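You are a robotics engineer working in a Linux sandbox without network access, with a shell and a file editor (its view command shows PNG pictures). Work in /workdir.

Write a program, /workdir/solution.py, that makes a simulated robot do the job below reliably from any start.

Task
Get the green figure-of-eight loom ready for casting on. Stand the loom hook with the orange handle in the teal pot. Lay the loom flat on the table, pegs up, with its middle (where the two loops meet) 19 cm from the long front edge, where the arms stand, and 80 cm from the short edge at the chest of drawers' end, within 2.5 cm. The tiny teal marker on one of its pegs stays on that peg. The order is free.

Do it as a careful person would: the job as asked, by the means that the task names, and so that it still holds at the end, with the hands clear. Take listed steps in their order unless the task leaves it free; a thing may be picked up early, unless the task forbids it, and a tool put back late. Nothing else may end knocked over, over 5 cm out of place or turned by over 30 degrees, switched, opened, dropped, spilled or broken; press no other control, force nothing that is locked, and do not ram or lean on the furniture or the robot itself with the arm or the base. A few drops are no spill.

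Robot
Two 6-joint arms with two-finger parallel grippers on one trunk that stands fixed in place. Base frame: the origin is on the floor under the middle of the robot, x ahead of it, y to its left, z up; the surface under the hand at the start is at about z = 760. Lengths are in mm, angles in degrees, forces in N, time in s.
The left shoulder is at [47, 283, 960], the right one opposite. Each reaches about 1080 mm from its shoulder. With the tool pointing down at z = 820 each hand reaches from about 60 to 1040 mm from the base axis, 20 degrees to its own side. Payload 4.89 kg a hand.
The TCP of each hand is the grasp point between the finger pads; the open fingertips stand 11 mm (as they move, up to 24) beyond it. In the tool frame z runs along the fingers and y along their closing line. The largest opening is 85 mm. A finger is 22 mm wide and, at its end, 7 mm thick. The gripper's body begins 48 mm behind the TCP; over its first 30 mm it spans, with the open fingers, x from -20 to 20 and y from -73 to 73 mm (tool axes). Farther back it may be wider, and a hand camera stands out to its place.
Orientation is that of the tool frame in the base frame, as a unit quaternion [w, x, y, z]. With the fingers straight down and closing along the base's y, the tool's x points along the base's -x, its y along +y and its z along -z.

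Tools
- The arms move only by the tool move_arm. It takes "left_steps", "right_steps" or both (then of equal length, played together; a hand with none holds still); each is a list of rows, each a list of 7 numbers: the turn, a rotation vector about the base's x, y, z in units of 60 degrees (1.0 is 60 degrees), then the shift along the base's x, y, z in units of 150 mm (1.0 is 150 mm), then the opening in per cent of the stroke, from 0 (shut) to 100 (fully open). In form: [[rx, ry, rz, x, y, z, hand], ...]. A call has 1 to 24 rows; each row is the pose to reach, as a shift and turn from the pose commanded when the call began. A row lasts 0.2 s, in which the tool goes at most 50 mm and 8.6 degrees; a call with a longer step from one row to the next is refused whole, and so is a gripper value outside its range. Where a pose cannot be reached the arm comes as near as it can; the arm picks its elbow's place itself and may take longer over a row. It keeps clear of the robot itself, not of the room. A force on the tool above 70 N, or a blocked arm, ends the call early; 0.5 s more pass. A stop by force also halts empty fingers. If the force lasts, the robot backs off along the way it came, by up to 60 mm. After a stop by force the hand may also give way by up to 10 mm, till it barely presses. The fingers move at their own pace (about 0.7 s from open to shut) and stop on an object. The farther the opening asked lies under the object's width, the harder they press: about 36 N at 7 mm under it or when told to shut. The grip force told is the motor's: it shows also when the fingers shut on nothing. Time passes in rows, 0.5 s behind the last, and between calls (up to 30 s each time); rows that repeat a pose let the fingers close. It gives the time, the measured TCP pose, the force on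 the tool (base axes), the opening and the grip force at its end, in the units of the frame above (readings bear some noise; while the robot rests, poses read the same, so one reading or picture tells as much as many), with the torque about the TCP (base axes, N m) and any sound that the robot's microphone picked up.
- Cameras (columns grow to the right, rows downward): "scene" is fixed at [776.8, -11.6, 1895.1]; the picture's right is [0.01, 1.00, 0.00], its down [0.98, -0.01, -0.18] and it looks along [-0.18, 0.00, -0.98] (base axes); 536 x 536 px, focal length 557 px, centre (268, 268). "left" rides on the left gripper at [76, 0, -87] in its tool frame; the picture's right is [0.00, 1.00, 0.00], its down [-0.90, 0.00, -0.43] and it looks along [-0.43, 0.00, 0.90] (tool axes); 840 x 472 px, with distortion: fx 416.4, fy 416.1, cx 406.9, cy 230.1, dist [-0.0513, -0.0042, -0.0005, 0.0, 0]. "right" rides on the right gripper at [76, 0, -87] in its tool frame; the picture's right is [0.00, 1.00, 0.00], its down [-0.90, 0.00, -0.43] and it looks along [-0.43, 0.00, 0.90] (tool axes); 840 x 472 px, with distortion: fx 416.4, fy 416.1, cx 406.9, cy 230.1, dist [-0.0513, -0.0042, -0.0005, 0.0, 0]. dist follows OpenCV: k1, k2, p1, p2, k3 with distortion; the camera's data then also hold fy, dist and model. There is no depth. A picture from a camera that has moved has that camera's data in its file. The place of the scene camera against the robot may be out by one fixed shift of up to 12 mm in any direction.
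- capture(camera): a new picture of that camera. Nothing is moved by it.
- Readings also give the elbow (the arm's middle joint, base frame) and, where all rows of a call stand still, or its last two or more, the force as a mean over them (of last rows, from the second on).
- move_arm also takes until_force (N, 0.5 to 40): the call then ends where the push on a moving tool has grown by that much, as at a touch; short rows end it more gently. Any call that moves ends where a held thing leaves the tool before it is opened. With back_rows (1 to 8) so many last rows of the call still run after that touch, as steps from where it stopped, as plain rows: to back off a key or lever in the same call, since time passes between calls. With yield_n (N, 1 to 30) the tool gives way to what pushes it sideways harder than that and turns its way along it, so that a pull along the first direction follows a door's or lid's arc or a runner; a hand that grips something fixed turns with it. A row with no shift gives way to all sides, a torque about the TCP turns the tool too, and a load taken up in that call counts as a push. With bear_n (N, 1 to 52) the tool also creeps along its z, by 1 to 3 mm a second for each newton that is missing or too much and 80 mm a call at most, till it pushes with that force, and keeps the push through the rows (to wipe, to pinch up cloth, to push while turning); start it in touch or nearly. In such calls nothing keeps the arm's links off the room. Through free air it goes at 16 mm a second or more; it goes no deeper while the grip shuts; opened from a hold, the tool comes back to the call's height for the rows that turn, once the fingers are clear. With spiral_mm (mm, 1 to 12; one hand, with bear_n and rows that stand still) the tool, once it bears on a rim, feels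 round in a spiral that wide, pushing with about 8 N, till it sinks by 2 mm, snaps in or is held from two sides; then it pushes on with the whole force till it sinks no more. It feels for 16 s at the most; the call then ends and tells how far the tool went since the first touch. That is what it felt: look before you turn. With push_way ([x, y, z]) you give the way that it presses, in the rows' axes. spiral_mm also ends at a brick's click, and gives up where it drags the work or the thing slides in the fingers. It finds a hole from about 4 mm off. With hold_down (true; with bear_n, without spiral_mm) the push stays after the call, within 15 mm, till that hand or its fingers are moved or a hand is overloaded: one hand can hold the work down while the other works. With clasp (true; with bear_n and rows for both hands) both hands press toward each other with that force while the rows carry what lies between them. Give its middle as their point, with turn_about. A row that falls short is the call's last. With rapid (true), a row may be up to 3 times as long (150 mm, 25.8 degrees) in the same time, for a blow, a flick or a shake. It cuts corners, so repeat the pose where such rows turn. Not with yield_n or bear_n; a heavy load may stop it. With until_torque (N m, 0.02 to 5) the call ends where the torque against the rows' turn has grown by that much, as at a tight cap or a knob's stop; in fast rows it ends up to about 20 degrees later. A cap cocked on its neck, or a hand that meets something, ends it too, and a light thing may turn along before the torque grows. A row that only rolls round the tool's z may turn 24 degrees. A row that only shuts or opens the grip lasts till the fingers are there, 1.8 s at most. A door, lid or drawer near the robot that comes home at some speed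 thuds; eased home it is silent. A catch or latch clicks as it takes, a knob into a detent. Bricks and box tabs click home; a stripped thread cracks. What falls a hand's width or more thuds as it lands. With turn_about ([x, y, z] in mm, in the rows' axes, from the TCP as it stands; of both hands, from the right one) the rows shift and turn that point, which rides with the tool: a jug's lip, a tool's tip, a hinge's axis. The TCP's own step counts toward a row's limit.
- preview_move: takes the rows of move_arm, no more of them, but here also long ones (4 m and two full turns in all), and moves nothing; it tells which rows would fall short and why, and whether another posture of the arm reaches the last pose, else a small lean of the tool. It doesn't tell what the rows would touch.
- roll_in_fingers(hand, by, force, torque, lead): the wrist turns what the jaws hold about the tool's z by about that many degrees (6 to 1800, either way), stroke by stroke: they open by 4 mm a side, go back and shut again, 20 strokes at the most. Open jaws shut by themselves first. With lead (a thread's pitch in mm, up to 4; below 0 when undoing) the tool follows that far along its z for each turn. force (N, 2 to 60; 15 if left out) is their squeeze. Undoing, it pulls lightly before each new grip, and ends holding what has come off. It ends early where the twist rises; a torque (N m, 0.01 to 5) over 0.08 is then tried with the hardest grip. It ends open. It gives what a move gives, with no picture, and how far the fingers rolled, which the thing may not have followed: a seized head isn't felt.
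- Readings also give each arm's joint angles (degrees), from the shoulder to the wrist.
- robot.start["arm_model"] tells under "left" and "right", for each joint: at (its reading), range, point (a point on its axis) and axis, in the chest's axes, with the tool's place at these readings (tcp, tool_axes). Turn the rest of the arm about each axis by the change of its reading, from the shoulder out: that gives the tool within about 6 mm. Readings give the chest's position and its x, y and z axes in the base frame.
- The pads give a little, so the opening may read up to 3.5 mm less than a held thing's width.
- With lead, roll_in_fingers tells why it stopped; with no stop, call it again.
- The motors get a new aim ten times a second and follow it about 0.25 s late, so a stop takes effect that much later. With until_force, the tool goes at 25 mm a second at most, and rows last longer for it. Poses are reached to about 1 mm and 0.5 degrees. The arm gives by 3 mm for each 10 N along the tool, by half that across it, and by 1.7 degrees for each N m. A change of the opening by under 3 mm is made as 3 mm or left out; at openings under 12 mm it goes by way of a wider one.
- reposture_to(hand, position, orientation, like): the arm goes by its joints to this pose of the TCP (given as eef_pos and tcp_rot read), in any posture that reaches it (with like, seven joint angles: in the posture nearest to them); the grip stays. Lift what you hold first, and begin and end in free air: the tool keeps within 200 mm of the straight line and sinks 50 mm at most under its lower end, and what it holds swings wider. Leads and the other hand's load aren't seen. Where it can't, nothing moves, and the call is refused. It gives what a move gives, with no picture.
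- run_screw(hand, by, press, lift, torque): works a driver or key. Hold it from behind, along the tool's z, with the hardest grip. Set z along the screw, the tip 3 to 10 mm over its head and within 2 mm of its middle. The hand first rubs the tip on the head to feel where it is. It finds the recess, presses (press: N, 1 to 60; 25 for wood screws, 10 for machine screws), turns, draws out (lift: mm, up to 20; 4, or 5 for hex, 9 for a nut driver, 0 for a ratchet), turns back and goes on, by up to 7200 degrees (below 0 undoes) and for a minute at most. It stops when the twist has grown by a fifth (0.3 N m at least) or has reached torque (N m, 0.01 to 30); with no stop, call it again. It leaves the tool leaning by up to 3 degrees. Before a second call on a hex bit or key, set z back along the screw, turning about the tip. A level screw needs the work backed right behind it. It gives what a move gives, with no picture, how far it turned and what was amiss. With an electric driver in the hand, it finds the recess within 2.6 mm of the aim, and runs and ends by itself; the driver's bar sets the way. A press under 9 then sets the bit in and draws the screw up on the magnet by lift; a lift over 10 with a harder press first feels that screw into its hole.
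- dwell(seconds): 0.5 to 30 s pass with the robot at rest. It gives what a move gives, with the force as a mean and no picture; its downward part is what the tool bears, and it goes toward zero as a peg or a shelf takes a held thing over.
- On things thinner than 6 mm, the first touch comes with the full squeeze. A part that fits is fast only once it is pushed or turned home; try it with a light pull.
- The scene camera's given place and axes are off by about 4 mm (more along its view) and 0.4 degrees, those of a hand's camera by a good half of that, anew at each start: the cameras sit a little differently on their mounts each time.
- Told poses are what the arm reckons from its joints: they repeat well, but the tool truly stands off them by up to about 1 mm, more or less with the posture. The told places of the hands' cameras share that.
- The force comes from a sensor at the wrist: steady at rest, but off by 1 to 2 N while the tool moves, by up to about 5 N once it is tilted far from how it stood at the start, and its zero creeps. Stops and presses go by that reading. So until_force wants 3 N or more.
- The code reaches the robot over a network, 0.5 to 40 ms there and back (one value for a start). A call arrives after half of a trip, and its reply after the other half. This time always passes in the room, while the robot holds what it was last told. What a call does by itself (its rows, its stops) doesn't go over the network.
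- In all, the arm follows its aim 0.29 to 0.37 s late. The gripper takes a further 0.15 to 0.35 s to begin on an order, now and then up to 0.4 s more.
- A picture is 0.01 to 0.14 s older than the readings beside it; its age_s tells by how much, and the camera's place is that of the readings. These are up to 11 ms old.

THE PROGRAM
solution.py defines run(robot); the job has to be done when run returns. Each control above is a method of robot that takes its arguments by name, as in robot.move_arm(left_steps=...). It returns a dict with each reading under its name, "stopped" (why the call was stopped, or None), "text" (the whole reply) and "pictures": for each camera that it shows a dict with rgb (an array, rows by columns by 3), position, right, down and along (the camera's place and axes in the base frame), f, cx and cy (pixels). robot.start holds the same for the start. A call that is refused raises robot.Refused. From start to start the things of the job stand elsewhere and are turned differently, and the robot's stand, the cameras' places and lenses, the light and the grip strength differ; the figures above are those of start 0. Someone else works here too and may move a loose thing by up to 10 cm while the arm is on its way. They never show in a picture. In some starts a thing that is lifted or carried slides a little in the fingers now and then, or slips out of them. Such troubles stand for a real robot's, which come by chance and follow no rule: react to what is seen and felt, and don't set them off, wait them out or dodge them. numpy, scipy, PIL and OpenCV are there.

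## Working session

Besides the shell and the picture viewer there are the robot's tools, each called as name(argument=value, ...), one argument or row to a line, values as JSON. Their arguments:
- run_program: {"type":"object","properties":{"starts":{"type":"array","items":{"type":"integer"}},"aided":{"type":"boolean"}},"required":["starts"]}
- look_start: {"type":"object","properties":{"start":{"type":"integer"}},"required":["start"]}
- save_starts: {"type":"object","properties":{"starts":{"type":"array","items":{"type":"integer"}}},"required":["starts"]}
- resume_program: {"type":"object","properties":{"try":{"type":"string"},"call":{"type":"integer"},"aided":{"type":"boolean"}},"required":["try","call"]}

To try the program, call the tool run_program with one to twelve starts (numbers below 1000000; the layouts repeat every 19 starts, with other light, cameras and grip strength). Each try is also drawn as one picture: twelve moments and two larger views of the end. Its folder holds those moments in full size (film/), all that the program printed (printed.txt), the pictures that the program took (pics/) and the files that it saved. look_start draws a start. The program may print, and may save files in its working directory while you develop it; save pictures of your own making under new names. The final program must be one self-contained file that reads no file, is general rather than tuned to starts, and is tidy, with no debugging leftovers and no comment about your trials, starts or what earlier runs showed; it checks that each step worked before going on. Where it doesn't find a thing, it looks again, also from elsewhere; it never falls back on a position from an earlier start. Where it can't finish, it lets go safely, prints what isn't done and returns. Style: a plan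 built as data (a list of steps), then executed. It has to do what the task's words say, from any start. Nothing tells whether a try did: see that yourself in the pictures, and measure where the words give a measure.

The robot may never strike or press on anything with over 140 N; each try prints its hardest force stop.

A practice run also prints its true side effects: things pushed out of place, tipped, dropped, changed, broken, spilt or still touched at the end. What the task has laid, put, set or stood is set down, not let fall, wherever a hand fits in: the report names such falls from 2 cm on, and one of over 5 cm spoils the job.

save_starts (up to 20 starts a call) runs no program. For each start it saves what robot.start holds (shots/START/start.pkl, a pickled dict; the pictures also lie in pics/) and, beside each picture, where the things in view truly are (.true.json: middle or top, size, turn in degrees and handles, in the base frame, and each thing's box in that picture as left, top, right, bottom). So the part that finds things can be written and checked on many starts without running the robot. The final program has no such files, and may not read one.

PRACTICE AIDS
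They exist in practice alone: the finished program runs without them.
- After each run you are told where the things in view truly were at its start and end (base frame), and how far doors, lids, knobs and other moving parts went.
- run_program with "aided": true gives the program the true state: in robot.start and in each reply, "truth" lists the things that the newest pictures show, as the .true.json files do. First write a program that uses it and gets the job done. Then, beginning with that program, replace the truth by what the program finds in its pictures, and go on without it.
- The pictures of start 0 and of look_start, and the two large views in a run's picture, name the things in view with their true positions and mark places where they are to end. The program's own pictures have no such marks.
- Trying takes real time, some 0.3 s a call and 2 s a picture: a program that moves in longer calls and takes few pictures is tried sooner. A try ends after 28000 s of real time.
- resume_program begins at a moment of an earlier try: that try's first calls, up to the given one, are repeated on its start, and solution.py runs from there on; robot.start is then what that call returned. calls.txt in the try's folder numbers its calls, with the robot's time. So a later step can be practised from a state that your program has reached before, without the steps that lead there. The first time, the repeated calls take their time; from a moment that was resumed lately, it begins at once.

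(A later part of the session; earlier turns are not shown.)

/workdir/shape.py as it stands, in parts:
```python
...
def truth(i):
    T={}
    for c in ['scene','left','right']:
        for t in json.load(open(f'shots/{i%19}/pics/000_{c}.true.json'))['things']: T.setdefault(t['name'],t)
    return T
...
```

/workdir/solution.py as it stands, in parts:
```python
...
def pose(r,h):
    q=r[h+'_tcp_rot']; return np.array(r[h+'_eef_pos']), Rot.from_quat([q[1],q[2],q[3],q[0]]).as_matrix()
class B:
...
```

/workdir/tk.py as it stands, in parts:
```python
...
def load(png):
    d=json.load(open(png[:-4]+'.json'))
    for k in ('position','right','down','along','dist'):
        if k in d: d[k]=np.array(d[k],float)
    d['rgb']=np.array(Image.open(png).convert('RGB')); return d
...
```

View /workdir/pics/a.png

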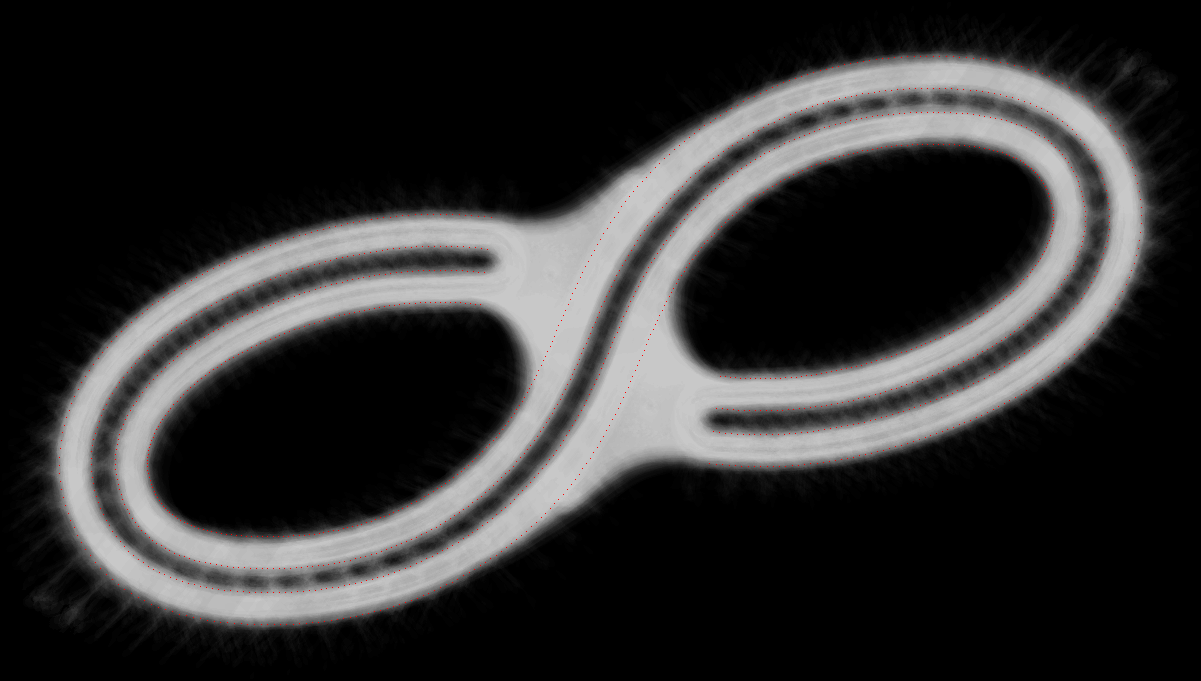

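```bash
cd /workdir; mkdir -p src; cat > src/a_head.py <<'EOF'
"""Lay the figure-of-eight loom in its place and stand the loom hook in the teal pot.

Lengths are in mm, angles in degrees, places in the base frame. A hand's pose is
[x, y, z, yaw, pitch]: with both angles at zero the fingers point down, close along y
and have the camera on the robot's side; pitch tips them toward the camera's side.
"""
import itertools
from collections import namedtuple

import cv2
import numpy as np
from scipy import ndimage, optimize
from scipy.interpolate import CubicSpline
from scipy.spatial.transform import Rotation

# The job.
FROM_FRONT_EDGE = 190.0
FROM_SHORT_EDGE = 800.0
TABLE_Z = 760.0

# The loom: the line between its two rails, from the middle to one end of the S.
# The other half is the same, turned about the middle.
HALF_TRACK = np.array([[0, 0], [32, 34], [75, 61], [133, 74], [198, 64], [252, 26],
                       [255, -17], [213, -58], [154, -72], [94, -70], [43, -55]], float)
TRACK_WIDTH = 44.0
RAIL_Z = TABLE_Z + 7.0

# The hook and the pot.
HANDLE_LENGTH = 97.0
HANDLE_Z = TABLE_Z + 5.5
POT_OUTER, POT_INNER = 38.7, 35.0
RIM_Z = TABLE_Z + 95.0
POT_FLOOR_Z = TABLE_Z + 9.0

# The hands.
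HANDS = ("left", "right")
OPEN = 85.0
FINGER_HALF_WIDTH = 11.0
CAMERA_IN_TOOL = np.array([76.0, 0.0, -87.0])
CAMERA_SLANT = 25.5
UP = np.array([0.0, 0.0, 1.0])


class Setback(Exception):
    """A step did not work out; its stage can be begun again."""


# ---------------------------------------------------------------- geometry

def heading(degrees):
    return np.array([np.cos(np.radians(degrees)), np.sin(np.radians(degrees))])


def azimuth(vector):
    return np.degrees(np.arctan2(vector[1], vector[0]))


def turned(points, degrees):
    c, s = heading(degrees)
    return np.asarray(points) @ np.array([[c, s], [-s, c]])


def nearest_angle(angle, to, period=360.0):
    return to + (angle - to + period / 2) % period - period / 2


def at_height(points, z):
    points = np.asarray(points, float)
    return np.concatenate([points, np.full(points.shape[:-1] + (1,), z)], axis=-1)


def tool_turn(yaw, pitch):
    return Rotation.from_euler("ZY", [yaw, pitch + 180.0], degrees=True)


def tool_pose(place, yaw, pitch, point=(0.0, 0.0, 0.0)):
    """The pose that brings a point of the tool frame to a place."""
    return np.array([*(np.asarray(place) - tool_turn(yaw, pitch).apply(point)), yaw, pitch])


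def camera_pose(eye, yaw=0.0, slant=0.0):
    """The pose from which the camera at `eye` looks toward `yaw`, `slant` off straight down."""
    return tool_pose(eye, yaw, CAMERA_SLANT - slant, CAMERA_IN_TOOL)


def fingertip_reach(opening):
    """How far the fingertips stand beyond the TCP; they swing forward as they close."""
    return np.interp(opening, [15.0, 30.0, 45.0, 60.0, 72.0, OPEN], [24.0, 23.6, 22.0, 19.0, 15.6, 11.0])


def track_outline(count=160):
    """Points along the loom's track and their unit normals, in the loom's frame."""
    knots = np.vstack([-HALF_TRACK[:0:-1], HALF_TRACK])
    run = np.r_[0.0, np.cumsum(np.linalg.norm(np.diff(knots, axis=0), axis=1))]
    spline, along = CubicSpline(run, knots), np.linspace(0.0, run[-1], count)
    tangents = spline(along, 1)
    return spline(along), turned(tangents / np.linalg.norm(tangents, axis=1, keepdims=True), 90.0)


TRACK, TRACK_NORMALS = track_outline()


def on_loom(loom, points):
    """Points of the loom's frame on the table, for a loom at (x, y, yaw)."""
    return loom[:2] + turned(points, loom[2])


def beside_track(*offsets):
    return np.vstack([TRACK + offset * TRACK_NORMALS for offset in offsets])


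class Grid:
    """A raster over the table's plane; rows run along x, columns along y."""

    def __init__(self, low, high, step):
        self.low, self.step = np.asarray(low, float), step
        axes = [np.arange(a, b, step) for a, b in zip(self.low, high)]
        self.points = np.stack(np.meshgrid(*axes, indexing="ij"), axis=-1)

    def read(self, image, points):
        cells = np.moveaxis((np.asarray(points) - self.low) / self.step, -1, 0)
        return ndimage.map_coordinates(image, cells, order=1, mode="nearest")

    def peak(self, image):
        cell = np.unravel_index(np.argmax(image), image.shape)
        return self.points[cell], image[cell]


WORK_AREA = ((150.0, -800.0), (1150.0, 800.0))


EOF
cat > src/b_see.py <<'EOF'
# ---------------------------------------------------------------- seeing

class View:
    """A hand camera's picture, with its colours taken relative to the table top's."""

    def __init__(self, picture, hidden=None):
        self.eye = np.asarray(picture["position"], float)
        self.axes = np.array([picture[name] for name in ("right", "down", "along")], float)
        self.focal = np.array([picture["f"], picture.get("fy", picture["f"])])
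        self.centre = np.array([picture["cx"], picture["cy"]])
        self.dist = np.asarray(picture.get("dist", np.zeros(5)), float)
        level = np.log(cv2.GaussianBlur(picture["rgb"].astype(np.float32), (0, 0), 0.7) + 4.0)
        self.light = level[..., 1].copy()
        red, yellow = level[..., 0] - level[..., 1], level[..., 1] - level[..., 2]
        plain = (self.light > np.median(self.light) - 0.3) & (abs(red + 0.06) < 0.14) & (abs(yellow) < 0.14)
        self.red = red - (np.median(red[plain]) if plain.any() else 0.0)
        self.yellow = yellow - (np.median(yellow[plain]) if plain.any() else 0.0)
        self.clear = np.ones(red.shape, bool) if hidden is None else ~hidden

    def project(self, points):
        local = (np.asarray(points, float) - self.eye) @ self.axes.T
        x, y = np.moveaxis(local[..., :2] / np.maximum(local[..., 2:], 1e-3), -1, 0)
        k1, k2, p1, p2, k3 = self.dist
        r2 = np.minimum(x * x + y * y, 2.5)
        gain = 1.0 + r2 * (k1 + r2 * (k2 + r2 * k3))
        bent = [x * gain + 2 * p1 * x * y + p2 * (r2 + 2 * x * x),
                y * gain + 2 * p2 * x * y + p1 * (r2 + 2 * y * y)]
        return np.stack(bent, axis=-1) * self.focal + self.centre

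    def sample(self, image, points):
        """An image's values where these points appear; NaN where they are out of sight."""
        pixels = np.moveaxis(self.project(points)[..., ::-1], -1, 0)
        shown = np.where(self.clear, image, np.nan).astype(np.float32)
        return ndimage.map_coordinates(shown, pixels, order=1, cval=np.nan)

    def onto_plane(self, pixels, origin, normal):
        flat = ((np.asarray(pixels, float) - self.centre) / self.focal).reshape(-1, 1, 2)
        flat = cv2.undistortPoints(flat, np.eye(3), self.dist).reshape(-1, 2)
        rays = at_height(flat, 1.0) @ self.axes
        return self.eye + rays * (((origin - self.eye) @ normal) / (rays @ normal))[:, None]

    def green(self):
        return (self.yellow > 0.42) & (self.red < 0.17)

    def orange(self):
        return (self.red > 0.4) & (self.yellow > 0.27)

    def teal(self):
        return (self.red < -0.12) & (abs(self.yellow + 0.03) < 0.17)


def finger_mask(start, hand):
    """The part of a hand camera's picture that its own open fingers hide."""
    view = View(start["pictures"][hand])
    turn = Rotation.from_quat(np.roll(start[hand + "_tcp_rot"], -1))
    mask = np.zeros(view.light.shape, np.uint8)
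    boxes = [((-14, 14), (40, 54), (-30, 14)), ((-14, 14), (40, 64), (-40, -3)), ((-22, 22), (38, 78), (-60, -22))]
    for box, side in itertools.product(boxes, (-1, 1)):
        corners = np.array(list(itertools.product(*box)), float) * [1, side, 1]
        pixels = view.project(start[hand + "_eef_pos"] + turn.apply(corners))
        cv2.fillConvexPoly(mask, cv2.convexHull(pixels.round().astype(np.int32)), 1)
    return mask.astype(bool)


def edge_along(view, origin, direction):
    """Where, going out from a place on the table, its top gives way to the wooden floor."""
    steps = np.arange(0.0, 650.0)
    line = origin + steps[:, None] * direction
    strip = line[:, None] + np.arange(-6.0, 7.0, 2.0)[:, None] * turned(direction, 90.0)
    warmth = view.sample(view.red + np.minimum(view.yellow, view.red), at_height(strip, TABLE_Z)).mean(axis=1)
    for i in np.flatnonzero(warmth[15:-25] > 0.17) + 15:
        inside, outside = np.median(warmth[i - 15:i - 3]), np.median(warmth[i + 2:i + 12])
        if inside < 0.15 and outside - inside > 0.17 and warmth[i:i + 25].min() > 0.12:
            return line[i - 4 + np.argmax(warmth[i - 4:i + 12] > (inside + outside) / 2)]
    return None


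def find_front_edge(views):
    """A point on the table's front edge and the unit vector from it into the table."""
    hits = [edge_along(view, view.eye[:2] + [40.0, across], heading(180.0))
            for view in views for across in range(-360, 361, 30)]
    hits = np.array([hit for hit in hits if hit is not None])
    best = np.zeros(len(hits), bool)
    for a, b in itertools.combinations(hits, 2):
        if abs(b[1] - a[1]) > 200.0:
            close = abs((hits - a) @ heading(azimuth(b - a) + 90.0)) < 4.0
            best = close if close.sum() > best.sum() else best
    if best.sum() < 12:
        return None
    slope, offset = np.polyfit(hits[best, 1], hits[best, 0], 1)
    return np.array([offset, 0.0]), heading(azimuth([1.0, -slope]))


def find_corner(view, point, inward):
    """Where the front edge meets the short edge on the robot's right, by the chest of drawers."""
    outward = turned(inward, -90.0)
    under = point + ((view.eye[:2] - point) @ outward - 150.0) * outward
    hits = [edge_along(view, under + depth * inward, outward) for depth in range(15, 180, 15)]
    runs = np.array([(hit - point) @ outward for hit in hits if hit is not None])
    if len(runs) < 4 or (abs(runs - np.median(runs)) < 4.0).sum() < 4:
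        return None
    return point + np.median(runs) * outward


def find_loom(views):
    """The loom's (x, y, yaw) if it lies flat with its pegs up, else None."""
    rails, gaps = beside_track(-18.0, -10.0, 10.0, 18.0), beside_track(-27.0, -2.0, 2.0, 27.0)
    grid = Grid(*WORK_AREA, 2.0)
    votes = np.array([view.sample(view.green() * 2.0 - 1.0, at_height(grid.points, RAIL_Z)) for view in views])
    seen = np.isfinite(votes).sum(axis=0)
    green = (np.nansum(votes, axis=0) / np.maximum(seen, 1)).astype(np.float32)

    coarse, guesses = Grid(*WORK_AREA, 6.0), []
    small = coarse.read(ndimage.gaussian_filter(green, 2.0), coarse.points)
    for yaw in range(0, 180, 3):
        kernel = np.zeros((111, 111), np.float32)
        for points, weight in ((rails, 1.0), (beside_track(-40.0, 40.0), -1.0)):
            np.add.at(kernel, tuple((turned(points, yaw) / coarse.step + 55).round().astype(int).T), weight)
        place, score = coarse.peak(cv2.filter2D(small, -1, kernel, borderType=cv2.BORDER_CONSTANT))
        guesses.append((score, *place, yaw))
    loom = np.array(max(guesses)[1:], float)

    def misfit(pose, image):
        return grid.read(image, on_loom(pose, gaps)).mean() - grid.read(image, on_loom(pose, rails)).mean()

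    for blur in (2.0, 0.8):
        simplex = loom + np.vstack([np.zeros(3), np.diag([3.0, 3.0, 1.0])])
        loom = optimize.minimize(misfit, loom, args=(ndimage.gaussian_filter(green, blur),), method="Nelder-Mead",
                                 options={"initial_simplex": simplex, "xatol": 0.05, "fatol": 1e-4}).x
    share = grid.read((seen > 0).astype(np.float32), on_loom(loom, rails)).mean()
    return loom if share > 0.4 and -misfit(loom, green) > 0.8 * share else None


def orange_bars(view, origin, normal):
    """The orange patches as bars in a plane: (one end, the other end, width)."""
    mask = cv2.morphologyEx(view.orange().astype(np.uint8), cv2.MORPH_CLOSE, np.ones((5, 5), np.uint8))
    count, labels, stats, _ = cv2.connectedComponentsWithStats(mask)
    for label in np.flatnonzero(stats[:, cv2.CC_STAT_AREA] > 150):
        if label == 0:
            continue
        points = view.onto_plane(np.argwhere(labels == label)[:, ::-1], origin, normal)
        middle = points.mean(axis=0)
        along, across, _ = np.linalg.svd(points - middle, full_matrices=False)[2]
        first, last = np.percentile((points - middle) @ along, [0.2, 99.8])
        yield middle + first * along, middle + last * along, np.ptp(np.percentile((points - middle) @ across, [2, 98]))


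def shaft_contrast(view, end, outward):
    """How clearly a thin line goes on from this end of the handle."""
    across = np.cross(UP, outward)
    patch = end + np.arange(4.0, 28.0)[:, None, None] * outward + np.arange(-7.0, 7.1, 0.5)[:, None] * across
    light = view.sample(view.light, patch)
    ridges = np.nan_to_num(light[:, 6:-6] - (light[:, :-12] + light[:, 12:]) / 2)
    return abs(np.median(ridges, axis=0)).max()


def find_handle(view):
    """The lying handle's (butt, neck), taken to be at the table's level, or None."""
    bars = [(abs(np.linalg.norm(b - a) - HANDLE_LENGTH), a, b)
            for a, b, width in orange_bars(view, HANDLE_Z * UP, UP) if 8.0 < width < 24.0]
    if not bars or min(bar[0] for bar in bars) > 22.0:
        return None
    _, a, b = min(bars, key=lambda bar: bar[0])
    along = (b - a) / np.linalg.norm(b - a)
    return (a, b) if shaft_contrast(view, b, along) > shaft_contrast(view, a, -along) else (b, a)


def find_pot(view):
    """The middle of the teal pot's rim, or None."""
    grid = Grid(*WORK_AREA, 2.0)
    rim_plane = at_height(grid.points, RIM_Z)
    light = view.sample(view.light, rim_plane)
    teal = np.nan_to_num(view.sample(view.teal(), rim_plane))
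    radius = np.linalg.norm(Grid((-50, -50), (51, 51), 2.0).points, axis=-1)

    def ring_mean(image, low, high):
        kernel = ((radius >= low) & (radius <= high)).astype(np.float32)
        return cv2.filter2D(image, -1, kernel / kernel.sum())

    light = np.where(np.isfinite(light), light, np.median(view.light) - 0.5).astype(np.float32)
    darkness = ring_mean(light, 41, 47) - ring_mean(light, 25, 33)
    middle, score = grid.peak(np.clip(darkness, 0.0, None) * ring_mean(teal, 25, 38) ** 2)
    if score < 0.1:
        return None

    spokes = heading(np.arange(0.0, 360.0, 6.0)).T
    near = Grid(middle - 12.0, middle + 12.1, 0.5)
    patch = Grid(middle - 56.0, middle + 56.0, 0.5)
    light = view.sample(view.light, at_height(patch.points, RIM_Z))

    def rise(at):
        outer, inner = (patch.read(light, near.points[:, :, None] + r * spokes) for r in (at + 1.2, at - 1.2))
        return np.sqrt(abs(np.nan_to_num(outer - inner))).mean(axis=-1)

    middle, sharpness = near.peak(rise(POT_OUTER) + rise(POT_INNER))
    return middle if sharpness > 0.5 else None


EOF
cat > t_see.py <<'EOF'
import time,sys
from shape import *
exec(open('src/a_head.py').read()+open('src/b_see.py').read())
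np.set_printoptions(precision=1,suppress=True,linewidth=220)
def pics(d): return [f for f in sorted(glob.glob(d+'/pics/*.png')) if 'scene' not in f]
def e(a,b): return None if a is None else (np.array(a)[:len(b)]-b).round(1)
if __name__=='__main__':
  for i in [1,2,3,5,6,7,9,10,13,15,17,18]:
    T=truth(i); st=pickle.load(open(f'shots/{i}/start.pkl','rb')); M={h:finger_mask(st,h) for h in HANDS}
    V=[View(load(f),M['left' if 'left' in f else 'right']) for f in pics(f'runs/004_start{i}')]
    top=T['craft table front']['top']; L=T['serpentine knitting loom']['centre']; H=T['loom hook']['centre']; pot=T['hook pot']['centre']
    t=time.time()
    fe=find_front_edge(V[2:4]); c=find_corner(V[3],*fe); goal=c+190*fe[1]+800*turned(fe[1],90)
    lo=[e(find_loom(v),[L[0],L[1],107.3]) for v in (V[:2],V[4:5])]
    hk=[find_handle(v) for v in (V[0],V[4])]
    print(i,'goal',e(goal,[top[0]+60,top[1]]),'loom',*lo,'hook',*[h and (e(h[0],[H[0]-1,H[1]+69]),e(h[1],[H[0]-1,H[1]-27])) for h in hk],'pot',*[e(find_pot(v),pot[:2]) for v in (V[1],V[3],V[5],V[4])],round(time.time()-t,1))
  im=load(pics(f'runs/004_start{i}')[3])['rgb']; im[M['right']]=im[M['right']]//2+np.array([100,0,0],np.uint8); Image.fromarray(im).save('pics/a.png')
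EOF
python3 t_see.py | sed 's/array//g'
```

```text
1 goal [ 0.4 -1.2] loom None None hook (([-1.1, -3. ]), ([-0.6,  1.1])) (([-0.6, -1.3]), ([-1.5,  0.6])) pot [ 0.5 -3.5] [-0.5 -3.5] [ 0. -3.] None 1.8
2 goal [ 1.3 -6.1] loom None None hook (([ 1.3, -2.1]), ([ 0.5, -0.1])) (([ 2. , -0.1]), ([ 1.3, -0. ])) pot None [-3. -4.] None None 1.4
3 goal [ 3.2 -1.3] loom None None hook (([ 2.7, -5.1]), ([ 2.8, -3.3])) (([ 2.5, -1.6]), ([ 1.7, -1. ])) pot None [ 0.  -1.5] [-1.5 -1.5] None 1.4
5 goal [0.9 0.4] loom None None hook (([ 1.7, -0.7]), ([1. , 2.5])) (([0.9, 1. ]), ([0.5, 2.8])) pot [-0.5 -1. ] [1.5 2.5] [1. 0.] None 1.5
6 goal [ 2.4 -1.3] loom None None hook (([ 2.2, -0.9]), ([1.6, 0.6])) (([1.6, 0.1]), ([1.1, 1.6])) pot None [-3. -2.] [-1.  -1.5] None 1.4
7 goal [ 1.1 -5.2] loom None None hook (([-3.1, -3.8]), ([-3.8, -0. ])) (([-1.3, -2.4]), ([-2.2,  0. ])) pot None [ 0.5 -4.5] None None 1.4
9 goal [-2.6  0.6] loom None None hook (([-4.6, -0.9]), ([-4.1,  3.8])) (([-3.3, -0.7]), ([-3. ,  2.1])) pot [-2.  1.] [-4.5 -1.5] [-2.5  1.5] None 1.5
10 goal [4.1 0.7] loom None None hook (([ 2. , -4.4]), ([ 2.4, -3.6])) (([ 1.1, -3.1]), ([ 1.2, -0.8])) pot None [ 1.5 -1. ] None None 1.5
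13 goal [ 2.5 -1.9] loom None None hook (([ 3.2, -1.1]), ([3.9, 0.5])) (([2.8, 0.2]), ([2.9, 1.6])) pot None [-1.   0.5] None None 1.5
15 goal [3.5 1. ] loom None None hook (([0.4, 2.6]), ([-0.3,  6.3])) (([2. , 1.6]), ([1.5, 5.1])) pot [-1.  -0.5] [-1.  2.] [-1.   0.5] None 1.3
17 goal [1.1 0. ] loom None None hook (([ -4.4, -95.6]), ([-4. , 94.7])) (([-2.9, -3.3]), ([-2.9,  0.3])) pot None [-0.5 -3. ] None None 1.7
18 goal [1.3 2.1] loom None None hook (([-2.4, -2.7]), ([-3.2,  0.3])) (([-2.4, -3.3]), ([-2.7, -1.2])) pot None [-3.5  1.5] None None 1.7
```

View /workdir/pics/a.png

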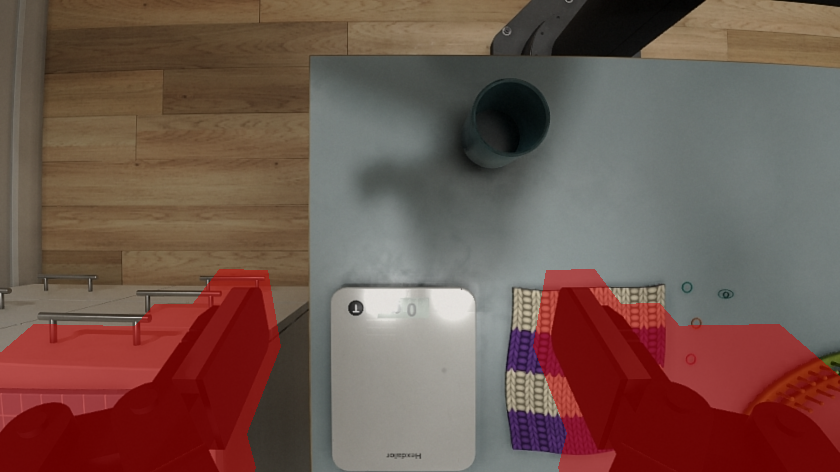

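```bash
cd /workdir; sed -i 's/((-22, 22), (38, 78), (-60, -22))/((-16, 16), (38, 78), (-65, -32))/' src/b_see.py; cat > t2.py <<'EOF'
from t_see import *
src=open('src/b_see.py').read().replace("    return loom if share","    print(loom,round(share,2),round(-misfit(loom,green)/share,2),round(grid.read(green,on_loom(loom,rails)).mean()/share,2),round(grid.read(green,on_loom(loom,beside_track(-38,38))).mean()/share,2))\n    return loom if share")
exec(src)
for i in [1,2,3,5,7,9,17]:
    T=truth(i); st=pickle.load(open(f'shots/{i}/start.pkl','rb')); M={h:finger_mask(st,h) for h in HANDS}
    V=[View(load(f),M['left' if 'left' in f else 'right']) for f in pics(f'runs/004_start{i}')]
    print(T['serpentine knitting loom']['centre'])
    for v in (V[:2],V[4:5],V[2:3]): find_loom(v)
Image.fromarray((V[4].green()*255).astype(np.uint8)).save('pics/a.png')
EOF
python3 t2.py
```

```text
[792.0, 149.0, 777.0]
[798.3  32.   98.7] 0.91 0.05 -0.36 -0.52
[ 150. -800.  177.] 0.0 nan nan nan
[918.  784.9  -1.8] 0.04 0.12 -1.0 -1.16
[742.0, 150.0, 777.0]
[874.6 290.3  91.5] 0.78 0.07 -0.78 -0.9
[ 150. -800.  177.] 0.0 nan nan nan
[456.8 753.8   6.2] 0.55 0.07 -1.0 -1.16
[692.0, 149.0, 777.0]
[1121.1 -313.5   88.9] 0.75 0.01 -1.0 -1.01
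[ 150. -800.  177.] 0.0 nan nan nan
[935.3 771.    5.6] 0.02 0.45 -1.0 -1.6
[792.0, 149.0, 777.0]
[1097.9  -70.2   86.6] 0.49 0.1 -0.99 -1.15
[ 150. -800.  177.] 0.0 nan nan nan
[936.2 759.9   1.4] 0.02 0.54 -1.0 -1.45
[742.0, 149.0, 777.0]
[ 150. -800.  177.] 0.0 nan nan nan
[ 150. -800.  177.] 0.0 nan nan nan
[950.2 760.2  -7.5] 0.01 0.33 -1.0 -1.42
[792.0, 149.0, 777.0]
[1098.3  -12.5   79.1] 0.58 0.04 -0.99 -1.04
[ 150. -800.  177.] 0.0 nan nan nan
[924.6 774.5  -0.3] 0.03 0.07 -1.0 -0.8
[742.0, 150.0, 777.0]
[939.2 420.9 101.3] 0.73 0.0 -1.0 -1.01
[ 150. -800.  177.] 0.0 nan nan nan
[934.  768.9   3.2] 0.02 0.44 -1.0 -1.47<string>:131: RuntimeWarning: invalid value encountered in scalar divide
```

View /workdir/pics/a.png

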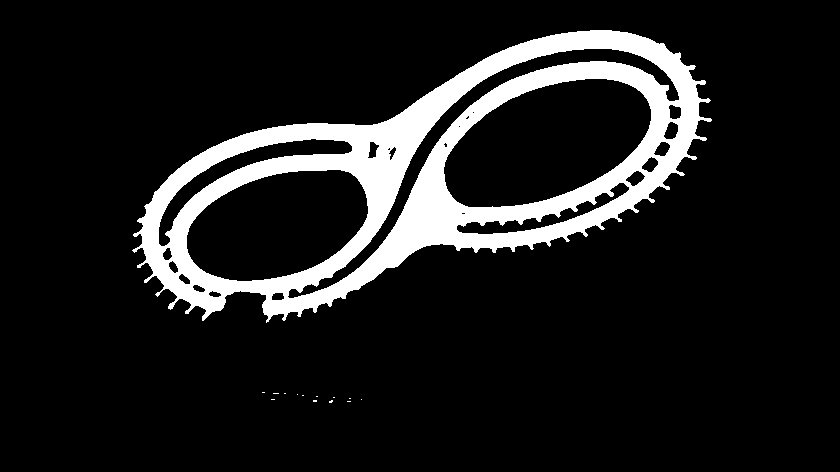

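```bash
cd /workdir; sed -i 's/small = coarse.read(/small = grid.read(/; s/(beside_track(-40.0, 40.0), -1.0)/(beside_track(-40.0, 40.0), -2.0)/' src/b_see.py; python3 t2.py
```

```text
[792.0, 149.0, 777.0]
[791.4 146.4 107.5] 0.91 1.53 1.0 -0.88
[791.1 146.9 107.3] 0.89 1.78 0.99 -0.85
[791.3 147.6 107.2] 0.32 1.81 0.99 -0.79
[742.0, 150.0, 777.0]
[742.5 146.7 107.7] 0.92 1.53 0.98 -0.87
[743.4 148.  107.3] 0.94 1.77 1.0 -0.9
[743.  147.  107.4] 0.43 1.8 0.99 -0.85
[692.0, 149.0, 777.0]
[693.5 146.5 107.1] 0.93 1.69 0.99 -0.89
[694.3 145.8 107. ] 0.93 1.72 0.99 -0.85
[694.9 144.7 107.3] 0.57 1.75 0.99 -0.72
[792.0, 149.0, 777.0]
[792.1 150.3 107.3] 0.74 1.44 1.0 -0.89
[792.6 149.4 107.2] 0.88 1.77 1.0 -0.83
[792.4 149.4 107.2] 0.34 1.8 0.99 -0.79
[742.0, 149.0, 777.0]
[741.2 145.1 107.7] 0.9 1.63 0.99 -0.86
[741.5 147.1 107.2] 0.94 1.79 0.99 -0.91
[740.4 145.2 107.6] 0.45 1.76 0.97 -0.83
[792.0, 149.0, 777.0]
[788.4 148.2 107.5] 0.87 1.55 0.99 -0.78
[790.2 147.3 107.9] 0.88 1.8 0.99 -0.86
[788.8 149.5 107.5] 0.34 1.79 0.98 -0.77
[742.0, 150.0, 777.0]
[739.3 146.5 107.5] 0.88 1.38 0.96 -0.87
[741.6 146.1 107.7] 0.93 1.72 0.97 -0.91
[739.8 146.5 108. ] 0.46 1.75 0.97 -0.82
```

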